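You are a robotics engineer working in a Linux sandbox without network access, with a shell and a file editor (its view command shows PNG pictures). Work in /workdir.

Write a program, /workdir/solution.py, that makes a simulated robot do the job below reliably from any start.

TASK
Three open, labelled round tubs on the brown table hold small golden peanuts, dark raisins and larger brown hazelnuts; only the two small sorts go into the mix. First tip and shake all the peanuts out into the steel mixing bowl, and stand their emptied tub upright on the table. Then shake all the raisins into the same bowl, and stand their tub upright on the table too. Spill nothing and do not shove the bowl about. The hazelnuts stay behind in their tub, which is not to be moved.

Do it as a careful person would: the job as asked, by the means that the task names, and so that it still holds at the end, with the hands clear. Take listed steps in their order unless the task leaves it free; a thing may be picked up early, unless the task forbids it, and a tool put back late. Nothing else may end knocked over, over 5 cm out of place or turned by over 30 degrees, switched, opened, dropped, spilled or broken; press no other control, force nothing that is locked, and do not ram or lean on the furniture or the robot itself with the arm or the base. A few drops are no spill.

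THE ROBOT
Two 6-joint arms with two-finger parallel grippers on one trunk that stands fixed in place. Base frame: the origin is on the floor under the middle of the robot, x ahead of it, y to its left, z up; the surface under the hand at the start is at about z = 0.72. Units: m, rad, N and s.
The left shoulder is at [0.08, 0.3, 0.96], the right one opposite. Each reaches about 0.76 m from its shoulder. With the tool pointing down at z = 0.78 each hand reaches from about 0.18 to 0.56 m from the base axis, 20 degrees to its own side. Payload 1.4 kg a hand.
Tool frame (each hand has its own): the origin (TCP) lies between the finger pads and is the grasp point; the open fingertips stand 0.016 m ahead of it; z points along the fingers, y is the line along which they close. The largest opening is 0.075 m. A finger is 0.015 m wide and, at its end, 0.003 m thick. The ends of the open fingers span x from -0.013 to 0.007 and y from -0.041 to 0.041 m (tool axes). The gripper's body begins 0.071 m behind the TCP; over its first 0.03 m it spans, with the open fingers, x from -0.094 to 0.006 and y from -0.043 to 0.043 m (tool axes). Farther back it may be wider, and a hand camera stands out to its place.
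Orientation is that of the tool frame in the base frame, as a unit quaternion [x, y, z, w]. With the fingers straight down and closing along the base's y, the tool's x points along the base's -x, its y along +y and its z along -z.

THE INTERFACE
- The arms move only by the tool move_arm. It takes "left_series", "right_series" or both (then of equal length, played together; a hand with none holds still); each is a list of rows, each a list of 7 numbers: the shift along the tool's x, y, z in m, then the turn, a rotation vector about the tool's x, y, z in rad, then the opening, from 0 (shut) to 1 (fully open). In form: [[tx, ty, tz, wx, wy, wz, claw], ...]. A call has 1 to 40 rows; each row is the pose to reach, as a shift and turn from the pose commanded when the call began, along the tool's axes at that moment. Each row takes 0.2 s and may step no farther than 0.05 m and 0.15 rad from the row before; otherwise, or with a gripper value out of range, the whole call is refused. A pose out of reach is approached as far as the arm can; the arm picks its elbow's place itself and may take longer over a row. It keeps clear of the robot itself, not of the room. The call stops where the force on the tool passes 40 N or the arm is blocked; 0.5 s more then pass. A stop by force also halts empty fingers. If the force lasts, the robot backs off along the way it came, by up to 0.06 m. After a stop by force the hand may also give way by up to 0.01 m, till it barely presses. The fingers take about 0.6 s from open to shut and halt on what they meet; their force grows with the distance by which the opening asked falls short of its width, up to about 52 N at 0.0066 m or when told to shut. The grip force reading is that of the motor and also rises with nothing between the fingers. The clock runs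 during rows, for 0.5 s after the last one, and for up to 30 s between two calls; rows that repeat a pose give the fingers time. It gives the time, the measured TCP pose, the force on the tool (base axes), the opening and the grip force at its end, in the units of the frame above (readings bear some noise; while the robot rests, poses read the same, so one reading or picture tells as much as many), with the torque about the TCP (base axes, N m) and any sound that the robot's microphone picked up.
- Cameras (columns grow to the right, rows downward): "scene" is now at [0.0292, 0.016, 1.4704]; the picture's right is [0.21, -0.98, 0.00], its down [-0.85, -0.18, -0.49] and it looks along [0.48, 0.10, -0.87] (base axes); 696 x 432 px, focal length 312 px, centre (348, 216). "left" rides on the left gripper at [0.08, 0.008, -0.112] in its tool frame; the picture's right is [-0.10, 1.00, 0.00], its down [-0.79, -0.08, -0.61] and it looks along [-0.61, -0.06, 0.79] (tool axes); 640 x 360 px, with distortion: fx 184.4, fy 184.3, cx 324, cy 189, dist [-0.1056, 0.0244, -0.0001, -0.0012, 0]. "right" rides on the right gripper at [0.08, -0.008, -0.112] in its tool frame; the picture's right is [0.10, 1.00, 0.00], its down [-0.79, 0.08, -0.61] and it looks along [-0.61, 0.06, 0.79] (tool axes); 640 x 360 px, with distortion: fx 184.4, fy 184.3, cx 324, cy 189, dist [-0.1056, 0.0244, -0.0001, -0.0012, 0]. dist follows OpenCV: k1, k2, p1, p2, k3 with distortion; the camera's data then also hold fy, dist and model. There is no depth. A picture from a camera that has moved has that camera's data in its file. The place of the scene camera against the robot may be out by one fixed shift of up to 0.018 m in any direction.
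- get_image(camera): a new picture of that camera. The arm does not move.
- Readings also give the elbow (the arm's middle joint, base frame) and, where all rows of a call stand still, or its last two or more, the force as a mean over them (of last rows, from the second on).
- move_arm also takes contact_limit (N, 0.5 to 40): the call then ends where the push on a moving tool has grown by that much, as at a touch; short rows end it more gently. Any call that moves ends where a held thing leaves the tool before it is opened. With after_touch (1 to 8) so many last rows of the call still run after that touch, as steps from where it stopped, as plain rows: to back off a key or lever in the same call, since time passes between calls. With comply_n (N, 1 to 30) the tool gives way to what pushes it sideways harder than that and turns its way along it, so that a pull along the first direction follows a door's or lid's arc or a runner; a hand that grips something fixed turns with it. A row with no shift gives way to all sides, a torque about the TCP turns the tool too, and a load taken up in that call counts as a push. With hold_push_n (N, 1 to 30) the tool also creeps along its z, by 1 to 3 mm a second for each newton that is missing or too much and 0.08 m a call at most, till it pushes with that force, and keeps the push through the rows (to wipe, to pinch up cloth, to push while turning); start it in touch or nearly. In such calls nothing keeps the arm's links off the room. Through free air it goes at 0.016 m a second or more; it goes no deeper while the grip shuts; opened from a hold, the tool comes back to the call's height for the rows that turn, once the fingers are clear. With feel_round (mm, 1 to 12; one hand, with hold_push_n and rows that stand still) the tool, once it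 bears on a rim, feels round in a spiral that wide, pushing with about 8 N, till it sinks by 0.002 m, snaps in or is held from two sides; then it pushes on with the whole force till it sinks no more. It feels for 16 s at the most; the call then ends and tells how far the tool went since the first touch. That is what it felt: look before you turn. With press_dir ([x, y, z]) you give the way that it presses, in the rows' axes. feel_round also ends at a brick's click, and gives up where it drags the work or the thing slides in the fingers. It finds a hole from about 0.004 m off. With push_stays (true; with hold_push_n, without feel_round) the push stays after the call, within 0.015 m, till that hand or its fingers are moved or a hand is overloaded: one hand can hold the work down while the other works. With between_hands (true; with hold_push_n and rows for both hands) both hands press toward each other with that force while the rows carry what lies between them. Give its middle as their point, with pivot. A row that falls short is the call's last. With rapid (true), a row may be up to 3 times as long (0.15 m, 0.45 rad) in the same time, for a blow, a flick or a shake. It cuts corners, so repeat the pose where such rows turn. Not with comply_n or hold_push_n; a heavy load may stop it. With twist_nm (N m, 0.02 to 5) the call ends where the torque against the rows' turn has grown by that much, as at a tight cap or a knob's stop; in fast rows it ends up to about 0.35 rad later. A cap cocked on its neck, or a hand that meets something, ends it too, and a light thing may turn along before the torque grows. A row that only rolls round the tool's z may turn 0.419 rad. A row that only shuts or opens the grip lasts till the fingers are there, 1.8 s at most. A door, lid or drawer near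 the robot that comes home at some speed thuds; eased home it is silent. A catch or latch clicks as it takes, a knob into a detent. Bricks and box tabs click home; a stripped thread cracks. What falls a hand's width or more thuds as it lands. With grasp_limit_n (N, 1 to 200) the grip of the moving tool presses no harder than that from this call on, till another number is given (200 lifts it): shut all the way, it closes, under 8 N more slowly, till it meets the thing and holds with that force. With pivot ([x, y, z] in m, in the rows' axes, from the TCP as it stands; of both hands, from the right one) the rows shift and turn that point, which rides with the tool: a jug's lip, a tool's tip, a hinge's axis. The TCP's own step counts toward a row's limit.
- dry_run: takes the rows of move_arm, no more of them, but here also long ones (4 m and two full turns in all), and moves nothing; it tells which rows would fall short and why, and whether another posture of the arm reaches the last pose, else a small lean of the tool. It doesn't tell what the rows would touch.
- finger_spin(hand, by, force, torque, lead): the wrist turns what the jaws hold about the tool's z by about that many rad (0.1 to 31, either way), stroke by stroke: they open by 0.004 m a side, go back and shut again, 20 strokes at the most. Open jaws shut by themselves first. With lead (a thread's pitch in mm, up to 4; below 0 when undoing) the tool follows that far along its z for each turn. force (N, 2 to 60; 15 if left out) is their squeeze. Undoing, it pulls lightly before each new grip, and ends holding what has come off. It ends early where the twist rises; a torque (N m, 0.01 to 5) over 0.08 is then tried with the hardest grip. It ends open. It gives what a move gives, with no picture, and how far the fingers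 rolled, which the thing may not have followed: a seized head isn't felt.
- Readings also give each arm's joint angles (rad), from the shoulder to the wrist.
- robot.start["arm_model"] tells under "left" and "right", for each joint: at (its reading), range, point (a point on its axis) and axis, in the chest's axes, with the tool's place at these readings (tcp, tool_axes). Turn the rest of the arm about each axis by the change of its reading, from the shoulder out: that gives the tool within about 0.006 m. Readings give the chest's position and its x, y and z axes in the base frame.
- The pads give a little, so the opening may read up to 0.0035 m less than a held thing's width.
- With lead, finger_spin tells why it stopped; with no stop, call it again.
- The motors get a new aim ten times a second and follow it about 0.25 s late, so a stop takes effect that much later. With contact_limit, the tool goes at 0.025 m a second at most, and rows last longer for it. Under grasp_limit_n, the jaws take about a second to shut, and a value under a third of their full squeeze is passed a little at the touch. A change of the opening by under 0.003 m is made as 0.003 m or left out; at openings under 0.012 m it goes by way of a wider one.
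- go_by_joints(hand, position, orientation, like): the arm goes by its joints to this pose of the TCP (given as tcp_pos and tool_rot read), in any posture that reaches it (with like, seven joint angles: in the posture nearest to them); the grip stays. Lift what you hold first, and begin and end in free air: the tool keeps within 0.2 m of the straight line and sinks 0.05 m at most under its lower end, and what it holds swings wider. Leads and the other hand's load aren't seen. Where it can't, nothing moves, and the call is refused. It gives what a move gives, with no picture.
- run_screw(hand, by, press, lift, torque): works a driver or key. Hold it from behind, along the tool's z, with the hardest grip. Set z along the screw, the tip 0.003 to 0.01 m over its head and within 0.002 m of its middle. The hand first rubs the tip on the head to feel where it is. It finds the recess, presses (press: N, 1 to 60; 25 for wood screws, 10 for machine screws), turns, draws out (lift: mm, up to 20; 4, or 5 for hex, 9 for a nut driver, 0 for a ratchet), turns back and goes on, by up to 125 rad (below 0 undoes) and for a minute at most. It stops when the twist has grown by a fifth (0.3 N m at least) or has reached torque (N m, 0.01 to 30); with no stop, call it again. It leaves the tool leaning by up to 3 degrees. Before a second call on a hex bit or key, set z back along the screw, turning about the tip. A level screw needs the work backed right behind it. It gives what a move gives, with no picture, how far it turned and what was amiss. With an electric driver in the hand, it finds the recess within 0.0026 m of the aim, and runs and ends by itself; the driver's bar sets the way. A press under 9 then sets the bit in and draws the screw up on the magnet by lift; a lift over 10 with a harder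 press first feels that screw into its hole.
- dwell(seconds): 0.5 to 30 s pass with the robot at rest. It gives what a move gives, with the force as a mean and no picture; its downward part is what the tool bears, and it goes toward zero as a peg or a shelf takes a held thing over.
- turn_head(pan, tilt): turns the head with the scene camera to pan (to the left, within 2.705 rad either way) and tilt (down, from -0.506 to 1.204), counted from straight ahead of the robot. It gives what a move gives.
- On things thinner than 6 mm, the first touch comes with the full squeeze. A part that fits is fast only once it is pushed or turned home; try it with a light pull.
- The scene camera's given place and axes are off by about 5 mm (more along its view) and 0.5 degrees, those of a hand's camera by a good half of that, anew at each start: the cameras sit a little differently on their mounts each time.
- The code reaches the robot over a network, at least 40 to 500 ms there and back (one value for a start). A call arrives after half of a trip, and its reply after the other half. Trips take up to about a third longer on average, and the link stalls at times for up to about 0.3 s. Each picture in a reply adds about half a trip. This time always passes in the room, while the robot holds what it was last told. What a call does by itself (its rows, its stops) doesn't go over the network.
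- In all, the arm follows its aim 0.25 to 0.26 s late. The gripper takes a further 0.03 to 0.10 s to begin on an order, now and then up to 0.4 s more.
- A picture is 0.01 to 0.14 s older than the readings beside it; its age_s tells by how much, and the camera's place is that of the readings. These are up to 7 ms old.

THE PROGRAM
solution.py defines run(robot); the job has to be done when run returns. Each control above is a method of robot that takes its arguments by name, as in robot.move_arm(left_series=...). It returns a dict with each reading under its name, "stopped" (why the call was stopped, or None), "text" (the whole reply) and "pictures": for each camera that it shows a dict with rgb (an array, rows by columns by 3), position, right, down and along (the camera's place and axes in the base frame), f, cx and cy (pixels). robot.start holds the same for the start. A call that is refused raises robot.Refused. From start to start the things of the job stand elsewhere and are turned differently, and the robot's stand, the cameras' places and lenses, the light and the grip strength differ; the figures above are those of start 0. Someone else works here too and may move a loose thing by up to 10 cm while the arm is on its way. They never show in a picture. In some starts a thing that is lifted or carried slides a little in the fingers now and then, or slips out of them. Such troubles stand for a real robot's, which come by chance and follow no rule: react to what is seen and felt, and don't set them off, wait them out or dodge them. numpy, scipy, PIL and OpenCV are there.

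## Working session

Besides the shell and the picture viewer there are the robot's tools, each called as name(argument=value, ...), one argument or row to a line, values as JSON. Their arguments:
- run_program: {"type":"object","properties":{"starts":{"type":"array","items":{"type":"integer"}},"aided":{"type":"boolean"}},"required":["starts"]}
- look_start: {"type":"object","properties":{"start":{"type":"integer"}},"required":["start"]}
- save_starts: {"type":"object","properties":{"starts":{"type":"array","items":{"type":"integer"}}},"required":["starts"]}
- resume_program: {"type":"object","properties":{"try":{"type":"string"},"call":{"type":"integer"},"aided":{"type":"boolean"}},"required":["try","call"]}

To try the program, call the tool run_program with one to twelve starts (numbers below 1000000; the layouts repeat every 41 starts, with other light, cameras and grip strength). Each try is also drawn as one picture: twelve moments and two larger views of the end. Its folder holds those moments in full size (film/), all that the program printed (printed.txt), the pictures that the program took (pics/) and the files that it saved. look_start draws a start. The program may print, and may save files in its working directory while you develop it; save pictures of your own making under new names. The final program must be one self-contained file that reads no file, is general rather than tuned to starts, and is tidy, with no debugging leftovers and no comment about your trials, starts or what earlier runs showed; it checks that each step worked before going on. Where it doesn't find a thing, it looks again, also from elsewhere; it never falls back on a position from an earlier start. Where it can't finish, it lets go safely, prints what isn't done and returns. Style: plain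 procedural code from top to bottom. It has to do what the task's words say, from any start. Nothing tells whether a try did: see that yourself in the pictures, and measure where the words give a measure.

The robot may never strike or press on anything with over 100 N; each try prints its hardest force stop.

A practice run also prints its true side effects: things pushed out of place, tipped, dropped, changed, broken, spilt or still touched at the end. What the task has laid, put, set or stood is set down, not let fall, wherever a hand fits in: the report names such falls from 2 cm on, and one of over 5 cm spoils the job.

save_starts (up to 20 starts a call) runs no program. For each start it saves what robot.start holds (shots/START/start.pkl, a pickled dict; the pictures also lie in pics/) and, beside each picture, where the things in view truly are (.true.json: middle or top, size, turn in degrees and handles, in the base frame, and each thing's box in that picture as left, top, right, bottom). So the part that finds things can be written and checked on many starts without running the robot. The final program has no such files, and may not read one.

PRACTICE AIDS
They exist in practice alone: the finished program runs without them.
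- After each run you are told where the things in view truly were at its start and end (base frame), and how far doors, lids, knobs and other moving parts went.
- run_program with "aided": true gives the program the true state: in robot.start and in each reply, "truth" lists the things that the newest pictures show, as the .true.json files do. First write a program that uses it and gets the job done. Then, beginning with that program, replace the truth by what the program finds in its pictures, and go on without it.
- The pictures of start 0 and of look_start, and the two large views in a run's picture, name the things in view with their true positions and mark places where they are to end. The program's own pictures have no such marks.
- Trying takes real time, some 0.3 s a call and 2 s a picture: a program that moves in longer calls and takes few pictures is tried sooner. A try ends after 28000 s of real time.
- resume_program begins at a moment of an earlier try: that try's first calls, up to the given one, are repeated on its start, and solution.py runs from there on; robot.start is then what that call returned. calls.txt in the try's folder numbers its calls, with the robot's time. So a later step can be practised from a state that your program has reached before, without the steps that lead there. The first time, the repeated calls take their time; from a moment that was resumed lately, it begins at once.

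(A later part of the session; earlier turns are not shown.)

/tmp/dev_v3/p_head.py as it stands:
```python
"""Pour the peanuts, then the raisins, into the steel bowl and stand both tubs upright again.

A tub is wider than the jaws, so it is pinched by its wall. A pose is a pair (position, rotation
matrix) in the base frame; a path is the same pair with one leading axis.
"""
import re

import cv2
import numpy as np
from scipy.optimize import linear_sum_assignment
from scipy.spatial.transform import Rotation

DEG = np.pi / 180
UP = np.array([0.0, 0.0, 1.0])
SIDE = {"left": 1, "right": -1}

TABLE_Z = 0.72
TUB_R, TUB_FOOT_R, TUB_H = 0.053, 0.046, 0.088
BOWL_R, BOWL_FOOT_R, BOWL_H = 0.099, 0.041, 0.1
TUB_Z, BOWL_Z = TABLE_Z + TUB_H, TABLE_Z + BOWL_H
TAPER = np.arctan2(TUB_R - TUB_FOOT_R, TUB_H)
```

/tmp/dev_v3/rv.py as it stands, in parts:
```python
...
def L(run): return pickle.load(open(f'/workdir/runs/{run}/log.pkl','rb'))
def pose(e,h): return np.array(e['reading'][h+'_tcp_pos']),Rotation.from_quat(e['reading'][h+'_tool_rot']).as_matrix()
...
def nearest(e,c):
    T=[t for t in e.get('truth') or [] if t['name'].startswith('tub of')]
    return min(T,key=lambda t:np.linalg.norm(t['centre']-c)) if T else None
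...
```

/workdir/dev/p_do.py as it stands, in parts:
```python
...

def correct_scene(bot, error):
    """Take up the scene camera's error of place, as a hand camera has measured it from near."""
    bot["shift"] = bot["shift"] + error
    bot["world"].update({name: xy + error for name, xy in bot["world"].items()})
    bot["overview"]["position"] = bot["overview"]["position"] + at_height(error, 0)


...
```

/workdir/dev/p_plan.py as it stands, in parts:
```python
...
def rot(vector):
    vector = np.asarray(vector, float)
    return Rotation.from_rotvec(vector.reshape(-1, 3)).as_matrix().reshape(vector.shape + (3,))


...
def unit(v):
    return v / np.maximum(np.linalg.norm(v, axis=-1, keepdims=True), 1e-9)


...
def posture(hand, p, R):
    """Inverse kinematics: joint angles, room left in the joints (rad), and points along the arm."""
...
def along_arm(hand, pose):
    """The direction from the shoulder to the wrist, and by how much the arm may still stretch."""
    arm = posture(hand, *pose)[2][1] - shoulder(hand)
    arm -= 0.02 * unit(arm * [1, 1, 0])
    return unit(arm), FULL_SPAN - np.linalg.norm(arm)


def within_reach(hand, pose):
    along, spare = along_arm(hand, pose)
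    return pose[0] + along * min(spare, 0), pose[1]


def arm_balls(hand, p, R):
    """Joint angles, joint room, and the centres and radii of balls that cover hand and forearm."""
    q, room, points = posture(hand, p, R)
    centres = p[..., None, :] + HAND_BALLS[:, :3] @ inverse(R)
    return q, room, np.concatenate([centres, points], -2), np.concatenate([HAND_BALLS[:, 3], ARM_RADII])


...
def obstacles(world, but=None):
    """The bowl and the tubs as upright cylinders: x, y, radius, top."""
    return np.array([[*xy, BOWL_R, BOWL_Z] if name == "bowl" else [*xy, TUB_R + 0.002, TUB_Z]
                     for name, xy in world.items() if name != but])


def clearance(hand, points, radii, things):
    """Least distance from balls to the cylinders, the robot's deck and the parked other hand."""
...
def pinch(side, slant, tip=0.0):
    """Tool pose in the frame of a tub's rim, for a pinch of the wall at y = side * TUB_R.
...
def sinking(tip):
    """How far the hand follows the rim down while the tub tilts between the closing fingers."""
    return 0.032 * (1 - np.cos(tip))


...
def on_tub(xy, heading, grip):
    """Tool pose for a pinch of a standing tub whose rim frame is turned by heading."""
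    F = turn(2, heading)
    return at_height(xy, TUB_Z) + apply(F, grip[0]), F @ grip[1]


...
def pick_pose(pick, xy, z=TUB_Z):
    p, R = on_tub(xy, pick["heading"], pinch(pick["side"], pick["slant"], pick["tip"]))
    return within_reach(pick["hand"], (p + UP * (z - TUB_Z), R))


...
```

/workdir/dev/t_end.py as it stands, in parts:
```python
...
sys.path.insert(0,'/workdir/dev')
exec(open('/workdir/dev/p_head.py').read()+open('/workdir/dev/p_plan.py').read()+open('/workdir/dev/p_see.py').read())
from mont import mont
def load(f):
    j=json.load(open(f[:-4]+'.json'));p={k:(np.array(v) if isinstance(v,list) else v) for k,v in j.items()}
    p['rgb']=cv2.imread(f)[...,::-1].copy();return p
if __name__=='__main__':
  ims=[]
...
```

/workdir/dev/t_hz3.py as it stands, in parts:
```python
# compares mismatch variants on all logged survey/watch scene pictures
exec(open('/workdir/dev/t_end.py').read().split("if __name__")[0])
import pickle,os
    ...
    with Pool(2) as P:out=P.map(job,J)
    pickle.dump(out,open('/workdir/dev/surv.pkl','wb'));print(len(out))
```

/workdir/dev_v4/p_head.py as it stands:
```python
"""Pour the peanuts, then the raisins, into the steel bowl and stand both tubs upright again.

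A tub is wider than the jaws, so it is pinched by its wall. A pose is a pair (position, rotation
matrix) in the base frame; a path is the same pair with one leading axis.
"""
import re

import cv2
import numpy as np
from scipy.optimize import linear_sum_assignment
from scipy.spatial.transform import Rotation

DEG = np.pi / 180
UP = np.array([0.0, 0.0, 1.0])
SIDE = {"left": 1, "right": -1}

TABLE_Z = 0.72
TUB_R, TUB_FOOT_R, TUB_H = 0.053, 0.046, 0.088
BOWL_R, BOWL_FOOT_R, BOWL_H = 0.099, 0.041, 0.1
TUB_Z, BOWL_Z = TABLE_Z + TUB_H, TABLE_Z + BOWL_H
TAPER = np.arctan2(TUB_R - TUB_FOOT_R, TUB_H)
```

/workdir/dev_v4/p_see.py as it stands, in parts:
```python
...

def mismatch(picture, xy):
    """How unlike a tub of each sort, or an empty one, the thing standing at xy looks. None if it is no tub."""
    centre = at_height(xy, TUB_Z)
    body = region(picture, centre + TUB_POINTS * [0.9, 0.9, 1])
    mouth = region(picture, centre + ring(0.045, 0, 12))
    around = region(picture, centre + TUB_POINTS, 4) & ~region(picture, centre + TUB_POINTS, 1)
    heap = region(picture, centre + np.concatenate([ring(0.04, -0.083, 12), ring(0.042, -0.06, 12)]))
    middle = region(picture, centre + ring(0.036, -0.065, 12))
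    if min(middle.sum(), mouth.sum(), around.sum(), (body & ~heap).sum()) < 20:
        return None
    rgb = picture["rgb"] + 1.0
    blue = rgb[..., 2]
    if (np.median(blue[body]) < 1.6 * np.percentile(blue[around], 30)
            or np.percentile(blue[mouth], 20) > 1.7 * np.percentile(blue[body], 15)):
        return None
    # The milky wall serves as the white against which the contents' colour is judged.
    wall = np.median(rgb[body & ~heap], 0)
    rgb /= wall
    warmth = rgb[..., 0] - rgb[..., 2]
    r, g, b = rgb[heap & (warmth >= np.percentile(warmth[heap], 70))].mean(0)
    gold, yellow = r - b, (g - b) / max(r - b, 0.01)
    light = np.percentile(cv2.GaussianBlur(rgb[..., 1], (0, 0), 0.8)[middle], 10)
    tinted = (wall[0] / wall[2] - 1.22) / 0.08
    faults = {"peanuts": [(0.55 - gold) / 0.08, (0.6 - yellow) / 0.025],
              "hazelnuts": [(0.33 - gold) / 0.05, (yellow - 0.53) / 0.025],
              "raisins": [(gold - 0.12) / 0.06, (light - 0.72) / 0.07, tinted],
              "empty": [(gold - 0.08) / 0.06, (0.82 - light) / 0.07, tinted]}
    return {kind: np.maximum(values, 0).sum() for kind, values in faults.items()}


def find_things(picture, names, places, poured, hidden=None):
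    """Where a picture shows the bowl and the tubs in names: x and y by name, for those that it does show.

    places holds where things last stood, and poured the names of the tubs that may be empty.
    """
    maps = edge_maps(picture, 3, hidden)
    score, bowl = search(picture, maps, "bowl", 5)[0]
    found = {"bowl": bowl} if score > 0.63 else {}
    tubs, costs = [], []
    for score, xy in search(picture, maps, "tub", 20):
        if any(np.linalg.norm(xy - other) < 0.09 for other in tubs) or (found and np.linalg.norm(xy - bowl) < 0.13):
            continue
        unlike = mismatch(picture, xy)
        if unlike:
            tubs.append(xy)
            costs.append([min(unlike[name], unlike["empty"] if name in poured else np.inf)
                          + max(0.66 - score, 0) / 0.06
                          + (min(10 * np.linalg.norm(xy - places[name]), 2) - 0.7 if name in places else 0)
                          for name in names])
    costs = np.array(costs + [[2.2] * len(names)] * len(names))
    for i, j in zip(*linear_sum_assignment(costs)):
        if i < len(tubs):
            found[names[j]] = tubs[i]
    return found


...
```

```bash
cd /workdir && cat > dev/t_hz4.py <<'E'
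exec(open('/workdir/dev/t_end.py').read().split("if __name__")[0])
import pickle
np.set_printoptions(precision=2,suppress=True,linewidth=200)
src=open('/workdir/dev/p_see.py').read()
old=mismatch
code=src[src.index('def mismatch'):src.index('def find_things')]
D=pickle.load(open('/workdir/dev/surv.pkl','rb'))
def variant(k):
    g=dict(globals())
    exec(code.replace('wall = np.median(rgb[body & ~heap], 0)',f'wall = rgb[body & ~heap]\n    wall = np.median(wall[wall[:, 2] < {k} * np.percentile(wall[:, 2], 15)], 0)'),g);return g['mismatch']
V={'old':old,'2.0':variant(2.0),'1.7':variant(1.7)}
for vn,mm in V.items():
    own={};other={};false=[]
    for tag,pic,truth,bowl,ms in D:
        T={t['name'][7:]:np.array(t['centre'][:2]) for t in truth or [] if t['name'].startswith('tub of')}
        tubs=[]
        for s,xy in ms:
            if any(np.linalg.norm(xy-o)<.09 for o in tubs) or np.linalg.norm(xy-bowl[1])<.13:continue
            u=mm(pic,xy)
            if not u:continue
            tubs.append(xy);pen=max(.66-s,0)/.06
            if truth is None:
                if tag[9:11] in('31','36') and np.linalg.norm(xy-[.83,.28])<.06:print(vn,tag,round(s,2),xy,{k:round(float(v+pen),1) for k,v in u.items()})
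                continue
            n=[k for k,v in T.items() if np.linalg.norm(v-xy)<.06]
            first='#0/' in tag
            if n and (first or n[0]=='hazelnuts'):
                own.setdefault(n[0],[]).append(u[n[0]]+pen);other.setdefault(n[0],[]).append(min(u[k] for k in('peanuts','raisins','hazelnuts') if k!=n[0])+pen)
            elif n: own.setdefault('later '+n[0],[]).append(min(u[n[0]],u['empty'])+pen)
            elif len(T)==3:false.append(min(u.values())+pen)
    print(vn,{k:np.sort(v)[-3:] for k,v in own.items()});print('  other',{k:np.sort(v)[:3] for k,v in other.items()},'false',np.sort(false)[:5])
E
python3 dev/t_hz4.py
```

```text
old 027_start31/pics/008_scene.png 0.6 [0.82 0.29] {'peanuts': 12.5, 'hazelnuts': 2.8, 'raisins': 3.1, 'empty': 10.5}
old 027_start31/pics/011_scene.png 0.61 [0.81 0.28] {'peanuts': 12.4, 'hazelnuts': 2.6, 'raisins': 3.0, 'empty': 10.2}
old 027_start31/pics/176_scene.png 0.61 [0.82 0.29] {'peanuts': 12.1, 'hazelnuts': 2.5, 'raisins': 2.9, 'empty': 10.1}
old 027_start36/pics/008_scene.png 0.62 [0.86 0.28] {'peanuts': 13.0, 'hazelnuts': 2.9, 'raisins': 2.5, 'empty': 9.7}
old 027_start36/pics/012_scene.png 0.61 [0.85 0.28] {'peanuts': 12.7, 'hazelnuts': 3.0, 'raisins': 2.6, 'empty': 9.6}
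old 027_start36/pics/016_scene.png 0.62 [0.86 0.28] {'peanuts': 12.5, 'hazelnuts': 2.7, 'raisins': 2.5, 'empty': 9.7}
old 027_start36/pics/223_scene.png 0.62 [0.86 0.28] {'peanuts': 12.6, 'hazelnuts': 2.7, 'raisins': 2.4, 'empty': 9.7}
old {'peanuts': array([0.37, 1.34, 1.44]), 'raisins': array([1.09, 1.14, 1.25]), 'later peanuts': array([1.3 , 2.63, 3.34]), 'later raisins': array([0.71, 1.17, 1.22])}
  other {'peanuts': array([2.43, 2.46, 2.88]), 'raisins': array([3.69, 3.91, 4.19])} false []
2.0 027_start31/pics/008_scene.png 0.6 [0.82 0.29] {'peanuts': 4.8, 'hazelnuts': 1.1, 'raisins': 10.8, 'empty': 8.5}
2.0 027_start31/pics/011_scene.png 0.61 [0.81 0.28] {'peanuts': 6.6, 'hazelnuts': 0.9, 'raisins': 9.4, 'empty': 7.6}
2.0 027_start31/pics/176_scene.png 0.61 [0.82 0.29] {'peanuts': 7.2, 'hazelnuts': 0.8, 'raisins': 10.7, 'empty': 8.2}
2.0 027_start36/pics/008_scene.png 0.62 [0.86 0.28] {'peanuts': 7.4, 'hazelnuts': 0.7, 'raisins': 9.8, 'empty': 7.5}
2.0 027_start36/pics/012_scene.png 0.61 [0.85 0.28] {'peanuts': 7.8, 'hazelnuts': 0.9, 'raisins': 9.0, 'empty': 6.8}
2.0 027_start36/pics/016_scene.png 0.62 [0.86 0.28] {'peanuts': 7.2, 'hazelnuts': 0.7, 'raisins': 9.2, 'empty': 7.3}
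2.0 027_start36/pics/223_scene.png 0.62 [0.86 0.28] {'peanuts': 7.2, 'hazelnuts': 0.6, 'raisins': 10.1, 'empty': 7.6}
2.0 {'peanuts': array([0.37, 1.34, 1.44]), 'raisins': array([1.14, 1.23, 1.25]), 'later peanuts': array([0.46, 0.62, 1.3 ]), 'later raisins': array([0.71, 0.89, 1.22])}
  other {'peanuts': array([2.43, 2.47, 2.66]), 'raisins': array([3.69, 3.91, 4.19])} false []
1.7 027_start31/pics/008_scene.png 0.6 [0.82 0.29] {'peanuts': 5.8, 'hazelnuts': 1.1, 'raisins': 10.5, 'empty': 8.2}
1.7 027_start31/pics/011_scene.png 0.61 [0.81 0.28] {'peanuts': 7.1, 'hazelnuts': 0.9, 'raisins': 9.8, 'empty': 8.0}
1.7 027_start31/pics/176_scene.png 0.61 [0.82 0.29] {'peanuts': 7.2, 'hazelnuts': 0.8, 'raisins': 10.7, 'empty': 8.2}
1.7 027_start36/pics/008_scene.png 0.62 [0.86 0.28] {'peanuts': 6.7, 'hazelnuts': 0.7, 'raisins': 9.8, 'empty': 7.2}
1.7 027_start36/pics/012_scene.png 0.61 [0.85 0.28] {'peanuts': 7.0, 'hazelnuts': 0.9, 'raisins': 8.9, 'empty': 6.5}
1.7 027_start36/pics/016_scene.png 0.62 [0.86 0.28] {'peanuts': 7.7, 'hazelnuts': 0.7, 'raisins': 9.1, 'empty': 7.2}
1.7 027_start36/pics/223_scene.png 0.62 [0.86 0.28] {'peanuts': 7.2, 'hazelnuts': 0.6, 'raisins': 10.1, 'empty': 7.6}
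1.7 {'peanuts': array([0.77, 1.34, 1.44]), 'raisins': array([1.14, 1.23, 1.25]), 'later peanuts': array([0.35, 0.52, 1.3 ]), 'later raisins': array([0.71, 1.14, 1.22])}
  other {'peanuts': array([2.03, 2.77, 2.85]), 'raisins': array([3.69, 3.91, 4.19])} false []
```

```bash
cd /workdir && python3 - <<'E'
p='dev/p_see.py';s=open(p).read()
a='''    # The milky wall serves as the white against which the contents' colour is judged.
    wall = np.median(rgb[body & ~heap], 0)
'''
b='''    # The contents' colour is judged against the milky wall, but for its label and what shines through it.
    wall = rgb[body & ~heap]
    wall = np.median(wall[wall[:, 2] < 2 * np.percentile(wall[:, 2], 15)], 0)
'''
assert a in s;open(p,'w').write(s.replace(a,b))
E
cat > dev/t_hz5.py <<'E'
exec(open('/workdir/dev/t_end.py').read().split("if __name__")[0])
import pickle
D=pickle.load(open('/workdir/dev/surv.pkl','rb'))
edge_maps=lambda *a:None
n=0
for tag,pic,truth,bowl,ms in D:
    search=lambda p,m,shape,c:[bowl] if shape=='bowl' else ms
    T={t['name'][7:]:np.array(t['centre'][:2]) for t in truth or [] if t['name'].startswith('tub of')}
    first='#0/' in tag or '/008' in tag
    f=find_things(pic,("peanuts","raisins","hazelnuts"),{} if first else T,[] if first else ["peanuts","raisins"])
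    bad=[k for k in T if k not in f or np.linalg.norm(f[k]-T[k])>.06]
    if len(f)<4 or bad:print(tag,list(f),bad)
    n+=1
print(n)
E
python3 dev/t_hz5.py
cat > dev/t_24.py <<'E'
exec(open('/workdir/dev/p_head.py').read()+open('/workdir/dev/p_plan.py').read())
import pickle,glob
np.set_printoptions(precision=3,suppress=True,linewidth=200)
log=pickle.load(open('/workdir/runs/026_start147/log.pkl','rb'))
T=[e for e in log if e.get('truth')][0]['truth']
world={('bowl' if t['name'].startswith('steel') else t['name'][7:]):np.array(t['centre'][:2]) for t in T if t['name'].startswith(('steel','tub of'))}
print(world)
things=obstacles(world,'peanuts');out=[]
for hand in SIDE:
 for side in(1,-1):
  for slant in np.arange(0,71,5):
   for tip in np.arange(0,61,6):
    H=np.arange(0,360,2)*DEG
    p,R=on_tub(world['peanuts'],H,pinch(side,slant*DEG,tip*DEG))
    q,room,c,r=arm_balls(hand,p-UP*sinking(tip*DEG),R)
    cl=np.minimum(clearance(hand,c,r,things),(c[...,2]-r).min(-1)-TABLE_Z)
    room=np.minimum(room,posture(hand,p,R)[1])
    cl=np.where(room>0,cl,-1);i=cl.argmax()
    if cl[i]>-.005:
        each=np.array([[clearance(hand,c[i,k:k+1],r[k:k+1],things[j:j+1]) for k in range(len(r))] for j in range(len(things))])
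        out.append((round(cl[i]*1000),hand,side,slant,tip,round(H[i]/DEG),round(room[i],3),np.unravel_index(each.argmin(),each.shape)))
for o in sorted(out,key=lambda o:-o[0])[:25]:print(*o[:-1],[int(x) for x in o[-1]])
E
python3 dev/t_24.py
```

```text
026_start131#4/5 ['bowl', 'raisins', 'peanuts'] []
027_start31/pics/014_scene.png ['bowl', 'peanuts', 'raisins'] []
027_start37/pics/197_scene.png ['bowl', 'peanuts', 'raisins'] []
186
{'peanuts': array([0.777, 0.041]), 'bowl': array([0.491, 0.102]), 'raisins': array([0.766, 0.193])}
13 left 1 35 42 50 0.031 [1, 6]
13 left 1 40 42 46 0.04 [1, 6]
13 left -1 35 42 274 0.028 [1, 12]
13 left -1 40 42 278 0.037 [0, 10]
12 left 1 20 42 60 0.002 [1, 6]
12 left 1 25 42 54 0.007 [1, 6]
12 left 1 30 42 52 0.021 [1, 6]
12 left -1 25 42 266 0.007 [1, 12]
12 left -1 30 42 270 0.018 [1, 12]
11 left 1 45 42 44 0.045 [0, 10]
11 left -1 20 42 260 0.002 [1, 12]
11 left -1 45 42 290 0.007 [0, 10]
7 left 1 25 48 50 0.094 [1, 6]
7 left 1 30 48 48 0.108 [1, 6]
7 left -1 25 48 280 0.009 [0, 10]
6 left 1 0 48 70 0.075 [1, 7]
6 left 1 5 48 64 0.063 [1, 7]
6 left 1 10 48 60 0.067 [1, 7]
6 left 1 15 48 56 0.071 [1, 7]
6 left 1 20 48 54 0.09 [1, 6]
6 left 1 50 42 40 0.046 [0, 10]
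6 left -1 5 48 258 0.049 [0, 10]
6 left -1 10 48 258 0.083 [0, 9]
6 left -1 15 48 262 0.087 [0, 9]
6 left -1 20 48 266 0.091 [0, 10]
```

```bash
cd /workdir && cat > dev/t_gain.py <<'E'
exec(open('/workdir/dev/rv.py').read().split("if __name__")[0])
D={t.split('#')[0]:(p,tr,b,ms) for t,p,tr,b,ms in pickle.load(open('/workdir/dev/surv.pkl','rb')) if '#0/' in t}
rows=[]
for run,(pic,truth,bowl,ms) in D.items():
    log=L(run);T={('bowl' if t['name'].startswith('steel') else t['name'][7:]):np.array(t['centre'][:2]) for t in truth if t['name'].startswith(('steel','tub of'))}
    if len(T)<3:continue
    S={k:min((xy for s,xy in ms[:8]),key=lambda xy:np.linalg.norm(xy-v)) for k,v in T.items() if k!='bowl'};S['bowl']=bowl[1]
    e=[e for e in log if e['tag']=='look'][0]
    t=nearest(e,e['seen'][0])
    if not t or np.linalg.norm(t['centre'][:2]-T['peanuts'])>.005:continue
    p,R=pose(e,e['camera']);c,a,s=e['seen'];c=p+rot(np.cross(a,UP))@(c-p)
    rows.append([int(run[9:]),*T['peanuts'],*(c[:2]-S['peanuts']),*(T['peanuts']-S['peanuts']),*(T['bowl']-S['bowl']),*(T['raisins']-S['raisins']),c[2]-TUB_Z])
A=np.array(rows);print(len(A))
for n,i in(('peanuts',5),('bowl',7),('raisins',9)):
  for k in(0,1):
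    x,y=A[:,3+k],A[:,i+k];g=np.polyfit(x,y,1)
    print(n,'xy'[k],'raw mean/sd',(y.mean()*1e3).round(1),(y.std()*1e3).round(1),'| full corr',((y-x).mean()*1e3).round(1),((y-x).std()*1e3).round(1),'max',(np.abs(y-x).max()*1e3).round(),'| gain',g.round(3),((y-np.polyval(g,x)).std()*1e3).round(1), 'gain0',((x@y)/(x@x)).round(2))
for r in A:
    if r[0]%41 in(24,26):print(int(r[0]),(r[1:]*1000).round())
E
python3 dev/t_gain.py
```

```text
54
peanuts x raw mean/sd -11.7 9.6 | full corr 0.4 5.6 max 23.0 | gain [ 0.746 -0.003] 4.9 gain0 0.87
peanuts y raw mean/sd 0.4 6.8 | full corr 0.2 7.5 max 18.0 | gain [0.443 0.   ] 5.4 gain0 0.44
bowl x raw mean/sd -7.9 6.7 | full corr 4.2 11.8 max 51.0 | gain [ 0.116 -0.007] 6.6 gain0 0.41
bowl y raw mean/sd -3.4 6.7 | full corr -3.6 7.8 max 23.0 | gain [ 0.41  -0.004] 5.5 gain0 0.4
raisins x raw mean/sd -16.4 9.2 | full corr -4.3 13.7 max 72.0 | gain [ 0.087 -0.015] 9.2 gain0 0.78
raisins y raw mean/sd -3.6 7.4 | full corr -3.8 8.0 max 20.0 | gain [ 0.444 -0.004] 6.1 gain0 0.44
65 [777.  41. -24.   3. -25.   5. -13.   4. -26.  -1. -12.]
106 [777.  41. -26.  -7. -27.  -3. -15.  -4. -26.  -9. -19.]
24 [777.  41. -14.  -3. -13.  -1.  -9.  -0. -14.  -5. -14.]
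67 [709. -70. -11.   4.  -9.   4.  -1.   3.  -6.   3.   1.]
147 [777.  41. -42. -12. -19.  -5.  -7.  -4. -14.  -9. -32.]
149 [709. -70.  26.   5.  27. -10. -25.   3. -46. -15.   2.]
```

```bash
cd /workdir && cat > dev/t_gain2.py <<'E'
exec(open('/workdir/dev/rv.py').read().split("if __name__")[0])
D={t.split('#')[0]:(p,tr,b,ms) for t,p,tr,b,ms in pickle.load(open('/workdir/dev/surv.pkl','rb')) if '#0/' in t}
rows=[]
def meas(e):
    p,R=pose(e,e['camera']);c,a,s=e['seen'];return (p+rot(np.cross(a,UP))@(c-p))[:2]
for run,(pic,truth,bowl,ms) in D.items():
    log=L(run);T={('bowl' if t['name'].startswith('steel') else t['name'][7:]):np.array(t['centre'][:2]) for t in truth if t['name'].startswith(('steel','tub of'))}
    if len(T)<3:continue
    S={k:min((xy for s,xy in ms[:8]),key=lambda xy:np.linalg.norm(xy-v)) for k,v in T.items() if k!='bowl'};S['bowl']=bowl[1]
    e=[e for e in log if e['tag']=='look'][0];h=[e for e in log if e['tag']=='hover'][0]
    t=nearest(h,h['seen'][0])
    if not t or np.linalg.norm(t['centre'][:2]-T['peanuts'])>.005:continue
    u=unit(T['peanuts']);F=np.array([u,[-u[1],u[0]]])
    hand=meas(h)-T['peanuts']   # error of the hand's frame near the tub
    rows.append([F@(meas(e)-S['peanuts']),F@(T['bowl']+.7*hand-S['bowl']),F@(T['raisins']+hand-S['raisins']),F@(meas(h)-S['peanuts'])])
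A=np.array(rows)*1e3;print(len(A))
for n,i in(('bowl',1),('raisins',2),('own',3)):
  for k in(0,1):
    x,y=A[:,0,k],A[:,i,k]
    print(n,('along','across')[k],[(g,round(float(np.sqrt(((y-g*x)**2).mean())),1),round(float(np.sort(np.abs(y-g*x))[-3])),round(float(np.abs(y-g*x).max()))) for g in(0,.5,.6,.75,1)])
E
python3 dev/t_gain2.py
```

```text
54
bowl along [(0, 10.2, 22, 33), (0.5, 8.9, 17, 45), (0.6, 9.5, 21, 48), (0.75, 10.8, 27, 52), (1, 13.6, 38, 58)]
bowl across [(0, 10.0, 23, 25), (0.5, 7.1, 12, 16), (0.6, 6.8, 12, 14), (0.75, 6.6, 13, 15), (1, 7.1, 15, 19)]
raisins along [(0, 18.6, 36, 55), (0.5, 15.0, 27, 68), (0.6, 14.8, 24, 70), (0.75, 14.6, 21, 74), (1, 15.3, 32, 80)]
raisins across [(0, 12.3, 25, 33), (0.5, 9.3, 17, 24), (0.6, 9.0, 16, 25), (0.75, 8.6, 16, 26), (1, 8.5, 18, 28)]
own along [(0, 14.4, 28, 29), (0.5, 7.5, 15, 18), (0.6, 6.5, 13, 16), (0.75, 5.4, 13, 16), (1, 5.9, 14, 27)]
own across [(0, 9.5, 23, 25), (0.5, 5.7, 12, 13), (0.6, 5.1, 10, 13), (0.75, 4.7, 9, 14), (1, 4.9, 11, 16)]
```

```bash
cd /workdir && python3 - <<'E'
p='dev/p_do.py';s=open(p).read()
a='''    """Take up the scene camera's error of place, as a hand camera has measured it from near."""
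'''
b='''    """Take up the scene camera's error as a hand camera has measured it: in part, since that one errs too."""
    error = 0.6 * error
'''
assert a in s;s=s.replace(a,b)
a='''    correct_scene(bot, error)
    table = '''
b='''    correct_scene(bot, error)
    world[name] = centre[:2]
    table = '''
assert a in s;s=s.replace(a,b)
open(p,'w').write(s)
p='dev/p_plan.py';s=open(p).read()
a='''    p, R = on_tub(xy, pick["heading"], pinch(pick["side"], pick["slant"], pick["tip"]))
    return within_reach(pick["hand"], (p + UP * (z - TUB_Z), R))
'''
b='''    """Tool pose for a pinch of a tub whose rim is seen at xy and z."""
    p, R = on_tub(xy, pick["heading"], pinch(pick["side"], pick["slant"], pick["tip"]))
    # A rim that seems too low or too high tells of an error in the hand's pitch: the wrist should keep its height.
    pitch = rot(np.cross(UP, R[:, 2]) * np.clip((TUB_Z - z) / 0.28, -0.1, 0.1))
    return within_reach(pick["hand"], (p + UP * (z - TUB_Z), pitch @ R))
'''
assert a in s;open(p,'w').write(s.replace(a,b))
E
python3 dev/build.py && python3 -c "
exec(open('dev/p_head.py').read()+open('dev/p_plan.py').read())
k=dict(hand='left',side=1,slant=45*DEG,tip=42*DEG,heading=44*DEG)
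for z in (0,-.026,.02):
    p,R=pick_pose(k,np.array([.76,.041]),TUB_Z+z);print(z,p.round(3),R[:,2].round(2),arm_balls('left',p,R)[2][10].round(3),round(along_arm('left',(p,R))[1],4))
"
```

```text
0 [0.725 0.086 0.775] [ 0.87  0.12 -0.49] [0.588 0.104 0.877] 0.023
-0.026 [0.725 0.086 0.749] [ 0.82  0.12 -0.56] [0.597 0.105 0.861] 0.0108
0.02 [0.725 0.086 0.795] [ 0.89  0.13 -0.43] [0.582 0.103 0.888] 0.0314
```

run_program(
  starts=[24,65,106,147,188,149,31,36,40,49,55,53],
  aided=true,
)

```text
start 24: the program ran to its end; ended at 302 s after 189 calls; force stops 0; side effects: none; picture: runs/028_start24/film.png
truly, at the start (base frame, m): tub of peanuts middle [0.777, 0.041, 0.764], turned -4.0 degrees; steel mixing bowl middle [0.491, 0.102, 0.77], turned 143.0 degrees; brown table top [0.778, 0.38, 0.72], turned -90.0 degrees; tub of raisins middle [0.766, 0.193, 0.764], turned -122.0 degrees; tub of hazelnuts middle [0.78, 0.377, 0.764], turned -90.0 degrees; flour scoop middle [0.77, -0.143, 0.736], turned -90.0 degrees
truly, at the end (base frame, m): tub of peanuts middle [0.535, 0.382, 0.764], turned 101.0 degrees; steel mixing bowl middle [0.49, 0.103, 0.77], turned 143.0 degrees; tub of raisins middle [0.516, 0.621, 0.764], turned -74.0 degrees
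truly, parts that move: right box latch turns from 0 (shut) to 80 (open) degrees: 0 at the start, 0 to 0 on the way, 0 at the end; kitchen scale tare button slides from 0 (shut) to 2 (open) mm: -0 at the start, -0 to -0 on the way, -0 at the end; storage box handle turns from 0 (shut) to 180 (open) degrees: -0 at the start, -0 to -0 on the way, -0 at the end; left box latch turns from 0 (shut) to 80 (open) degrees: 0 at the start, 0 to 0 on the way, 0 at the end
peanuts left 1 slant 32 tip 48 heading 52 15.4
Starting over: the fingers hold only the brim
  place [0.59 0.32] 2.2 3
  STOPPED 57.3 stopped in row 8 (left hand): the held thing left the tool; the comman
The left hand could not be cleared at once: the tub is not in the fingers
peanuts left -1 slant 54 tip 24 heading 296 4.6
  RESQUEEZE 18.0
  place [0.53 0.38] 3.9 3
raisins left -1 slant 54 tip 30 heading 304 2.8
  place [0.51 0.61] 1.1 3

start 65: the program ran to its end; ended at 326 s after 193 calls; force stops 0; side effects: none; picture: runs/028_start65/film.png
truly, at the start (base frame, m): tub of peanuts middle [0.777, 0.041, 0.764], turned -4.0 degrees; steel mixing bowl middle [0.491, 0.102, 0.77], turned 143.0 degrees; brown table top [0.778, 0.38, 0.72], turned -90.0 degrees; tub of raisins middle [0.766, 0.193, 0.764], turned -122.0 degrees; tub of hazelnuts middle [0.78, 0.377, 0.764], turned -90.0 degrees; flour scoop middle [0.77, -0.143, 0.736], turned -90.0 degrees
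truly, at the end (base frame, m): tub of peanuts middle [0.526, 0.38, 0.764], turned -82.0 degrees; steel mixing bowl middle [0.491, 0.102, 0.77], turned 143.0 degrees; brown table top [0.778, 0.38, 0.72], turned -90.0 degrees; tub of raisins middle [0.575, 0.615, 0.764], turned -53.0 degrees
truly, parts that move: right box latch turns from 0 (shut) to 80 (open) degrees: 0 at the start, 0 to 0 on the way, 0 at the end; storage box handle turns from 0 (shut) to 180 (open) degrees: -0 at the start, -0 to -0 on the way, -0 at the end; left box latch turns from 0 (shut) to 80 (open) degrees: 0 at the start, 0 to 0 on the way, 0 at the end
peanuts left 1 slant 32 tip 48 heading 52 15.0
Starting over: the fingers hold only the brim
  place [0.59 0.32] 2.2 3
peanuts left 1 slant 54 tip 0 heading 28 1.5
  place [0.53 0.38] 3.9 3
raisins left -1 slant 54 tip 30 heading 304 2.8
  place [0.57 0.61] 1.0 3

start 106: the program ran to its end; ended at 356 s after 222 calls; force stops 0; side effects: none; picture: runs/028_start106/film.png
truly, at the start (base frame, m): tub of peanuts middle [0.777, 0.041, 0.764], turned -4.0 degrees; steel mixing bowl middle [0.491, 0.102, 0.77], turned 143.0 degrees; brown table top [0.778, 0.38, 0.72], turned -90.0 degrees; tub of raisins middle [0.766, 0.193, 0.764], turned -122.0 degrees; tub of hazelnuts middle [0.78, 0.377, 0.764], turned -90.0 degrees; flour scoop middle [0.77, -0.143, 0.736], turned -90.0 degrees
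truly, at the end (base frame, m): tub of peanuts middle [0.523, 0.381, 0.764], turned 35.0 degrees; steel mixing bowl middle [0.491, 0.102, 0.77], turned 143.0 degrees; brown table top [0.778, 0.38, 0.72], turned -90.0 degrees; tub of raisins middle [0.573, 0.613, 0.764], turned -68.0 degrees
truly, parts that move: right box latch turns from 0 (shut) to 80 (open) degrees: 0 at the start, 0 to 0 on the way, 0 at the end; storage box handle turns from 0 (shut) to 180 (open) degrees: -0 at the start, -0 to -0 on the way, -0 at the end; kitchen scale tare button slides from 0 (shut) to 2 (open) mm: -0 at the start, -0 to -0 on the way, -0 at the end; left box latch turns from 0 (shut) to 80 (open) degrees: 0 at the start, 0 to 0 on the way, 0 at the end
  error [-0.026 -0.007] now [0.01  0.003] shift [-0.015 -0.004]
Starting over: the tub is not where it was seen
peanuts left 1 slant 44 tip 48 heading 40 14.2
Starting over: the fingers hold only the brim
  place [0.59 0.32] 2.2 3
peanuts left -1 slant 54 tip 0 heading 320 1.5
  place [0.53 0.38] 3.9 3
raisins left -1 slant 54 tip 30 heading 304 2.8
  RESQUEEZE 24.6
  place [0.57 0.61] 1.1 3

start 147: the program ran to its end; ended at 352 s after 227 calls; force stops 0; side effects: none; picture: runs/028_start147/film.png
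truly, at the start (base frame, m): tub of peanuts middle [0.777, 0.041, 0.764], turned -4.0 degrees; steel mixing bowl middle [0.491, 0.102, 0.77], turned 143.0 degrees; brown table top [0.778, 0.38, 0.72], turned -90.0 degrees; tub of raisins middle [0.766, 0.193, 0.764], turned -122.0 degrees; tub of hazelnuts middle [0.78, 0.377, 0.764], turned -90.0 degrees; flour scoop middle [0.77, -0.143, 0.736], turned -90.0 degrees
truly, at the end (base frame, m): tub of peanuts middle [0.558, 0.427, 0.764], turned 31.0 degrees; steel mixing bowl middle [0.489, 0.102, 0.77], turned 143.0 degrees; brown table top [0.778, 0.38, 0.72], turned -90.0 degrees; tub of raisins middle [0.641, 0.299, 0.764], turned -78.0 degrees
truly, parts that move: right box latch turns from 0 (shut) to 80 (open) degrees: 0 at the start, 0 to 0 on the way, 0 at the end; kitchen scale tare button slides from 0 (shut) to 2 (open) mm: -0 at the start, -0 to -0 on the way, -0 at the end; storage box handle turns from 0 (shut) to 180 (open) degrees: -0 at the start, -0 to -0 on the way, -0 at the end
  error [-0.04  -0.009] now [0.016 0.004] shift [-0.024 -0.005]
Starting over: the tub is not where it was seen
peanuts left 1 slant 44 tip 48 heading 40 11.3
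Starting over: the fingers hold only the brim
  place [0.59 0.31] 2.1 3
peanuts left -1 slant 54 tip 0 heading 308 1.5
  place [0.54 0.43] 3.5 3
raisins left -1 slant 54 tip 30 heading 304 2.7
  place [0.63 0.31] 0.9 3

start 188: the program ran to its end; ended at 344 s after 220 calls; force stops 0; side effects: none; picture: runs/028_start188/film.png
truly, at the start (base frame, m): tub of peanuts middle [0.777, 0.041, 0.764], turned -4.0 degrees; steel mixing bowl middle [0.491, 0.102, 0.77], turned 143.0 degrees; brown table top [0.778, 0.38, 0.72], turned -90.0 degrees; tub of raisins middle [0.766, 0.193, 0.764], turned -122.0 degrees; tub of hazelnuts middle [0.78, 0.377, 0.764], turned -90.0 degrees; flour scoop middle [0.77, -0.143, 0.736], turned -90.0 degrees
truly, at the end (base frame, m): tub of peanuts middle [0.529, 0.382, 0.764], turned 28.0 degrees; steel mixing bowl middle [0.491, 0.102, 0.77], turned 143.0 degrees; brown table top [0.778, 0.38, 0.72], turned -90.0 degrees; tub of raisins middle [0.525, 0.598, 0.764], turned -54.0 degrees
truly, parts that move: right box latch turns from 0 (shut) to 80 (open) degrees: 0 at the start, 0 to 0 on the way, 0 at the end; storage box handle turns from 0 (shut) to 180 (open) degrees: -0 at the start, -0 to -0 on the way, -0 at the end; left box latch turns from 0 (shut) to 80 (open) degrees: 0 at the start, 0 to 0 on the way, 0 at the end
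peanuts left 1 slant 32 tip 48 heading 48 13.5
Starting over: the fingers hold only the brim
  place [0.59 0.32] 2.2 3
  error [-0.023 -0.024] now [0.009 0.01 ] shift [-0.025 -0.02 ]
Starting over: the tub is not where it was seen
peanuts left -1 slant 54 tip 0 heading 324 1.4
  place [0.53 0.38] 3.3 3
raisins left -1 slant 54 tip 24 heading 304 2.7
  place [0.53 0.59] 1.0 3

start 149: the program ran to its end; ended at 427 s after 273 calls; force stops 0; side effects: none; picture: runs/028_start149/film.png
truly, at the start (base frame, m): tub of peanuts middle [0.709, -0.07, 0.764], turned -39.0 degrees; steel mixing bowl middle [0.547, -0.189, 0.77], turned 41.0 degrees; brown table top [0.564, 0.253, 0.72], turned -45.0 degrees; tub of raisins middle [0.74, 0.157, 0.764], turned -62.0 degrees; clear tub middle [0.397, 0.381, 0.747], turned -45.0 degrees; storage box lid middle [0.503, 0.488, 0.843], turned -45.0 degrees; right box latch middle [0.592, 0.399, 0.835], turned to 0.0 degrees (shut 0.0, open 80.0); tub of hazelnuts middle [0.583, 0.238, 0.764], turned -45.0 degrees; storage box middle [0.503, 0.488, 0.78], turned -45.0 degrees; storage box handle middle [0.523, 0.507, 0.849], turned to -0.0 degrees (shut 0.0, open 180.0); left box latch middle [0.415, 0.576, 0.835], turned to 0.0 degrees (shut 0.0, open 80.0); spoon middle [0.3, 0.542, 0.769], turned 139.0 degrees; bowl middle [0.276, 0.564, 0.756], turned -45.0 degrees; hazelnuts tub lid middle [0.721, 0.354, 0.724], turned -45.0 degrees; small zip bag middle [0.383, 0.64, 0.722]; small zip bag middle [0.376, 0.648, 0.725]
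truly, at the end (base frame, m): tub of peanuts middle [0.425, 0.144, 0.764], turned 25.0 degrees; steel mixing bowl middle [0.547, -0.189, 0.77], turned 41.0 degrees; brown table top [0.564, 0.253, 0.72], turned -45.0 degrees; tub of raisins middle [0.581, 0.028, 0.764], turned -45.0 degrees; left box latch middle [0.415, 0.576, 0.835], turned to 0.0 degrees (shut 0.0, open 80.0); storage box lid middle [0.503, 0.488, 0.843], turned -45.0 degrees; storage box handle middle [0.523, 0.507, 0.849], turned to -0.0 degrees (shut 0.0, open 180.0); spoon middle [0.3, 0.542, 0.769], turned 139.0 degrees; bowl middle [0.276, 0.564, 0.756], turned -45.0 degrees; clear tub middle [0.397, 0.381, 0.747], turned -45.0 degrees; small zip bag middle [0.204, 0.464, 0.722]; storage box middle [0.503, 0.488, 0.78], turned -45.0 degrees; right box latch middle [0.592, 0.399, 0.835], turned to 0.0 degrees (shut 0.0, open 80.0); small zip bag middle [0.376, 0.648, 0.725]; nut pouch middle [0.181, 0.721, 0.736]
truly, parts that move: right box latch turns from 0 (shut) to 80 (open) degrees: 0 at the start, 0 to 0 on the way, 0 at the end; storage box handle turns from 0 (shut) to 180 (open) degrees: -0 at the start, -0 to -0 on the way, -0 at the end; left box latch turns from 0 (shut) to 80 (open) degrees: 0 at the start, 0 to 0 on the way, 0 at the end; kitchen scale tare button slides from 0 (shut) to 2 (open) mm: -0 at the start, -0 to -0 on the way, -0 at the end
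  error [-0.039  0.006] now [ 0.016 -0.003] shift [-0.023  0.004]
Starting over: the tub is not where it was seen
peanuts left -1 slant 54 tip 42 heading 268 8.8
  RESQUEEZE 28.6
  place [0.62 0.04] 1.9 1
  error [-0.    -0.026] now [0.    0.011] shift [-0.034 -0.01 ]
Starting over: the tub is not where it was seen
peanuts right 1 slant 54 tip 8 heading 48 1.7
  place [0.42 0.13] 9.0 3
raisins left 1 slant 54 tip 24 heading 28 8.5
  place [0.59 0.04] 2.2 3
raisins right 1 slant 54 tip 0 heading 48 1.6
  place [0.57 0.02] 1.1 3

start 31: the program ran to its end; ended at 352 s after 229 calls; force stops 0; side effects: none; picture: runs/028_start31/film.png
truly, at the start (base frame, m): tub of peanuts middle [0.578, -0.025, 0.764], turned -169.0 degrees; steel mixing bowl middle [0.494, 0.212, 0.77], turned -109.0 degrees; brown table top [0.728, 0.33, 0.72], turned -90.0 degrees; tub of raisins middle [0.765, 0.138, 0.764], turned 87.0 degrees; flour scoop middle [0.773, -0.25, 0.736], turned -90.0 degrees; tub of hazelnuts middle [0.783, 0.27, 0.764], turned -90.0 degrees; clear tub middle [0.7, 0.539, 0.747], turned -90.0 degrees
truly, at the end (base frame, m): tub of peanuts middle [0.558, -0.026, 0.764], turned -175.0 degrees; steel mixing bowl middle [0.494, 0.212, 0.77], turned -109.0 degrees; brown table top [0.728, 0.33, 0.72], turned -90.0 degrees; tub of raisins middle [0.562, 0.471, 0.764], turned 124.0 degrees
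truly, parts that move: right box latch turns from 0 (shut) to 80 (open) degrees: 0 at the start, 0 to 0 on the way, 0 at the end; storage box handle turns from 0 (shut) to 180 (open) degrees: -0 at the start, -0 to -0 on the way, -0 at the end; kitchen scale tare button slides from 0 (shut) to 2 (open) mm: -0 at the start, -0 to -0 on the way, -0 at the end; left box latch turns from 0 (shut) to 80 (open) degrees: 0 at the start, 0 to 0 on the way, 0 at the end
  survey scene 0.35 {'bow': [0.51, 0.22], 'pea': [0.6, -0.02], 'rai': [0.79, 0.15], 'haz': [0.81, 0.28]}
  survey scene 0.35 {'bow': [0.51, 0.22], 'pea': [0.6, -0.02], 'rai': [0.79, 0.15], 'haz': [0.81, 0.28]}
  error [-0.026  0.003] now [ 0.01  -0.001] shift [-0.015  0.002]
Starting over: the tub is not where it was seen
  survey scene 0.35 {'bow': [0.5, 0.22], 'pea': [0.59, -0.02], 'rai': [0.78, 0.15], 'haz': [0.79, 0.28]}
peanuts left 1 slant 54 tip 0 heading 352 1.4
  place [ 0.56 -0.02] 4.7 3
raisins left -1 slant 54 tip 36 heading 300 4.0
Starting over: the tub has slid too far in the fingers
  place [0.54 0.5 ] 2.1 3
raisins left -1 slant 54 tip 0 heading 356 1.4
  place [0.56 0.47] 0.3 3

start 36: the program ran to its end; ended at 286 s after 156 calls; force stops 0; side effects: none; picture: runs/028_start36/film.png
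truly, at the start (base frame, m): tub of peanuts middle [0.695, -0.084, 0.764], turned -85.0 degrees; steel mixing bowl middle [0.492, 0.204, 0.77], turned 78.0 degrees; brown table top [0.778, 0.33, 0.72], turned -90.0 degrees; tub of raisins middle [0.762, 0.106, 0.764], turned 118.0 degrees
truly, at the end (base frame, m): tub of peanuts middle [0.571, -0.026, 0.764], turned -44.0 degrees; steel mixing bowl middle [0.492, 0.204, 0.77], turned 79.0 degrees; brown table top [0.778, 0.33, 0.72], turned -90.0 degrees; tub of raisins middle [0.578, 0.497, 0.764], turned -146.0 degrees
truly, parts that move: right box latch turns from 0 (shut) to 80 (open) degrees: 0 at the start, 0 to 0 on the way, 0 at the end; kitchen scale tare button slides from 0 (shut) to 2 (open) mm: -0 at the start, -0 to -0 on the way, -0 at the end; storage box handle turns from 0 (shut) to 180 (open) degrees: -0 at the start, -0 to -0 on the way, -0 at the end; left box latch turns from 0 (shut) to 80 (open) degrees: 0 at the start, 0 to 0 on the way, 0 at the end
  error [-0.049  0.001] now [ 0.019 -0.   ] shift [-0.029  0.001]
Starting over: the tub is not where it was seen
peanuts left -1 slant 54 tip 42 heading 272 4.6
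  place [ 0.56 -0.02] 4.6 3
raisins left -1 slant 54 tip 36 heading 292 3.7
  place [0.57 0.5 ] 0.7 3

start 40: the program ran to its end; ended at 241 s after 162 calls; force stops 0; side effects: none; picture: runs/028_start40/film.png
truly, at the start (base frame, m): tub of peanuts middle [0.782, -0.119, 0.764], turned -2.0 degrees; steel mixing bowl middle [0.459, 0.07, 0.77], turned -63.0 degrees; brown table top [0.728, 0.28, 0.72], turned -90.0 degrees; tub of raisins middle [0.713, 0.039, 0.764], turned -111.0 degrees; flour scoop middle [0.72, -0.332, 0.736], turned -90.0 degrees; tub of hazelnuts middle [0.73, 0.188, 0.764], turned -90.0 degrees; clear tub middle [0.7, 0.489, 0.747], turned -90.0 degrees
truly, at the end (base frame, m): tub of peanuts middle [0.631, -0.144, 0.764], turned 53.0 degrees; steel mixing bowl middle [0.459, 0.07, 0.77], turned -63.0 degrees; brown table top [0.728, 0.28, 0.72], turned -90.0 degrees; tub of raisins middle [0.582, 0.321, 0.764], turned -40.0 degrees
truly, parts that move: kitchen scale tare button slides from 0 (shut) to 2 (open) mm: -0 at the start, -0 to -0 on the way, -0 at the end; right box latch turns from 0 (shut) to 80 (open) degrees: 0 at the start, 0 to 0 on the way, 0 at the end; storage box handle turns from 0 (shut) to 180 (open) degrees: -0 at the start, -0 to -0 on the way, -0 at the end; left box latch turns from 0 (shut) to 80 (open) degrees: 0 at the start, 0 to 0 on the way, 0 at the end
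  error [-0.026  0.011] now [ 0.011 -0.004] shift [-0.016  0.006]
Starting over: the tub is not where it was seen
peanuts right -1 slant 54 tip 42 heading 320 5.2
  place [ 0.63 -0.14] 3.6 3
raisins left -1 slant 54 tip 30 heading 292 3.0
  place [0.57 0.32] 0.7 3

start 49: the program ran to its end; ended at 250 s after 149 calls; force stops 0; side effects: none; picture: runs/028_start49/film.png
truly, at the start (base frame, m): tub of peanuts middle [0.773, -0.035, 0.764], turned -100.0 degrees; steel mixing bowl middle [0.439, 0.077, 0.77], turned 102.0 degrees; brown table top [0.728, 0.38, 0.72], turned -90.0 degrees; tub of raisins middle [0.687, 0.103, 0.764], turned 178.0 degrees; tub of hazelnuts middle [0.776, 0.32, 0.764], turned -90.0 degrees; flour scoop middle [0.766, -0.2, 0.736], turned -90.0 degrees; clear tub middle [0.7, 0.589, 0.747], turned -90.0 degrees
truly, at the end (base frame, m): tub of peanuts middle [0.626, -0.132, 0.764], turned -133.0 degrees; steel mixing bowl middle [0.439, 0.077, 0.77], turned 102.0 degrees; brown table top [0.728, 0.38, 0.72], turned -90.0 degrees; tub of raisins middle [0.619, 0.251, 0.764], turned -153.0 degrees
truly, parts that move: kitchen scale tare button slides from 0 (shut) to 2 (open) mm: -0 at the start, -0 to -0 on the way, -0 at the end; right box latch turns from 0 (shut) to 80 (open) degrees: 0 at the start, 0 to 0 on the way, 0 at the end
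peanuts right 1 slant 54 tip 48 heading 76 7.7
  place [ 0.62 -0.13] 2.3 3
raisins left -1 slant 54 tip 8 heading 308 1.7
  place [0.6  0.26] 0.5 3

start 55: the program ran to its end; ended at 265 s after 144 calls; force stops 0; side effects: none; picture: runs/028_start55/film.png
truly, at the start (base frame, m): tub of peanuts middle [0.609, -0.076, 0.764], turned -13.0 degrees; steel mixing bowl middle [0.477, 0.241, 0.77], turned -4.0 degrees; brown table top [0.778, 0.33, 0.72], turned -90.0 degrees; tub of raisins middle [0.768, 0.014, 0.764], turned 40.0 degrees; tub of hazelnuts middle [0.78, 0.327, 0.764], turned -90.0 degrees; flour scoop middle [0.77, -0.193, 0.736], turned -90.0 degrees; clear tub middle [0.75, 0.539, 0.747], turned -90.0 degrees
truly, at the end (base frame, m): tub of peanuts middle [0.526, -0.076, 0.764], turned 2.0 degrees; steel mixing bowl middle [0.477, 0.241, 0.77], turned -4.0 degrees; brown table top [0.778, 0.33, 0.72], turned -90.0 degrees; tub of raisins middle [0.579, 0.575, 0.764], turned 140.0 degrees
truly, parts that move: right box latch turns from 0 (shut) to 80 (open) degrees: 0 at the start, 0 to 0 on the way, 0 at the end; kitchen scale tare button slides from 0 (shut) to 2 (open) mm: -0 at the start, -0 to -0 on the way, -0 at the end; storage box handle turns from 0 (shut) to 180 (open) degrees: -0 at the start, -0 to -0 on the way, -0 at the end; left box latch turns from 0 (shut) to 80 (open) degrees: 0 at the start, 0 to 0 on the way, 0 at the end
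peanuts left -1 slant 54 tip 16 heading 284 1.8
  place [ 0.51 -0.07] 9.2 3
raisins left -1 slant 54 tip 48 heading 280 8.3
  place [0.57 0.58] 0.9 3

start 53: the program ran to its end; ended at 294 s after 184 calls; force stops 0; side effects: none; picture: runs/028_start53/film.png
truly, at the start (base frame, m): tub of peanuts middle [0.711, -0.114, 0.764], turned 74.0 degrees; steel mixing bowl middle [0.524, 0.192, 0.77], turned 140.0 degrees; brown table top [0.728, 0.33, 0.72], turned -90.0 degrees; tub of raisins middle [0.754, 0.086, 0.764], turned 44.0 degrees; flour scoop middle [0.72, -0.282, 0.736], turned -90.0 degrees; tub of hazelnuts middle [0.73, 0.238, 0.764], turned -90.0 degrees; clear tub middle [0.7, 0.539, 0.747], turned -90.0 degrees
truly, at the end (base frame, m): tub of peanuts middle [0.522, -0.06, 0.764], turned 53.0 degrees; steel mixing bowl middle [0.524, 0.192, 0.77], turned 140.0 degrees; brown table top [0.728, 0.33, 0.72], turned -90.0 degrees; tub of raisins middle [0.567, 0.457, 0.764], turned 132.0 degrees
truly, parts that move: kitchen scale tare button slides from 0 (shut) to 2 (open) mm: -0 at the start, -0 to -0 on the way, -0 at the end; right box latch turns from 0 (shut) to 80 (open) degrees: 0 at the start, 0 to 0 on the way, 0 at the end; storage box handle turns from 0 (shut) to 180 (open) degrees: -0 at the start, -0 to -0 on the way, -0 at the end; left box latch turns from 0 (shut) to 80 (open) degrees: 0 at the start, 0 to 0 on the way, 0 at the end
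peanuts right -1 slant 54 tip 24 heading 328 5.9
  place [ 0.59 -0.07] 0.9 1
peanuts left 1 slant 54 tip 16 heading 4 1.7
  STOPPED 114.4 stopped in row 16 (left hand): the held thing left the tool; the comma
  place [ 0.51 -0.07] 20.4 3
raisins left -1 slant 54 tip 36 heading 292 6.1
  place [0.56 0.46] 1.1 3
```

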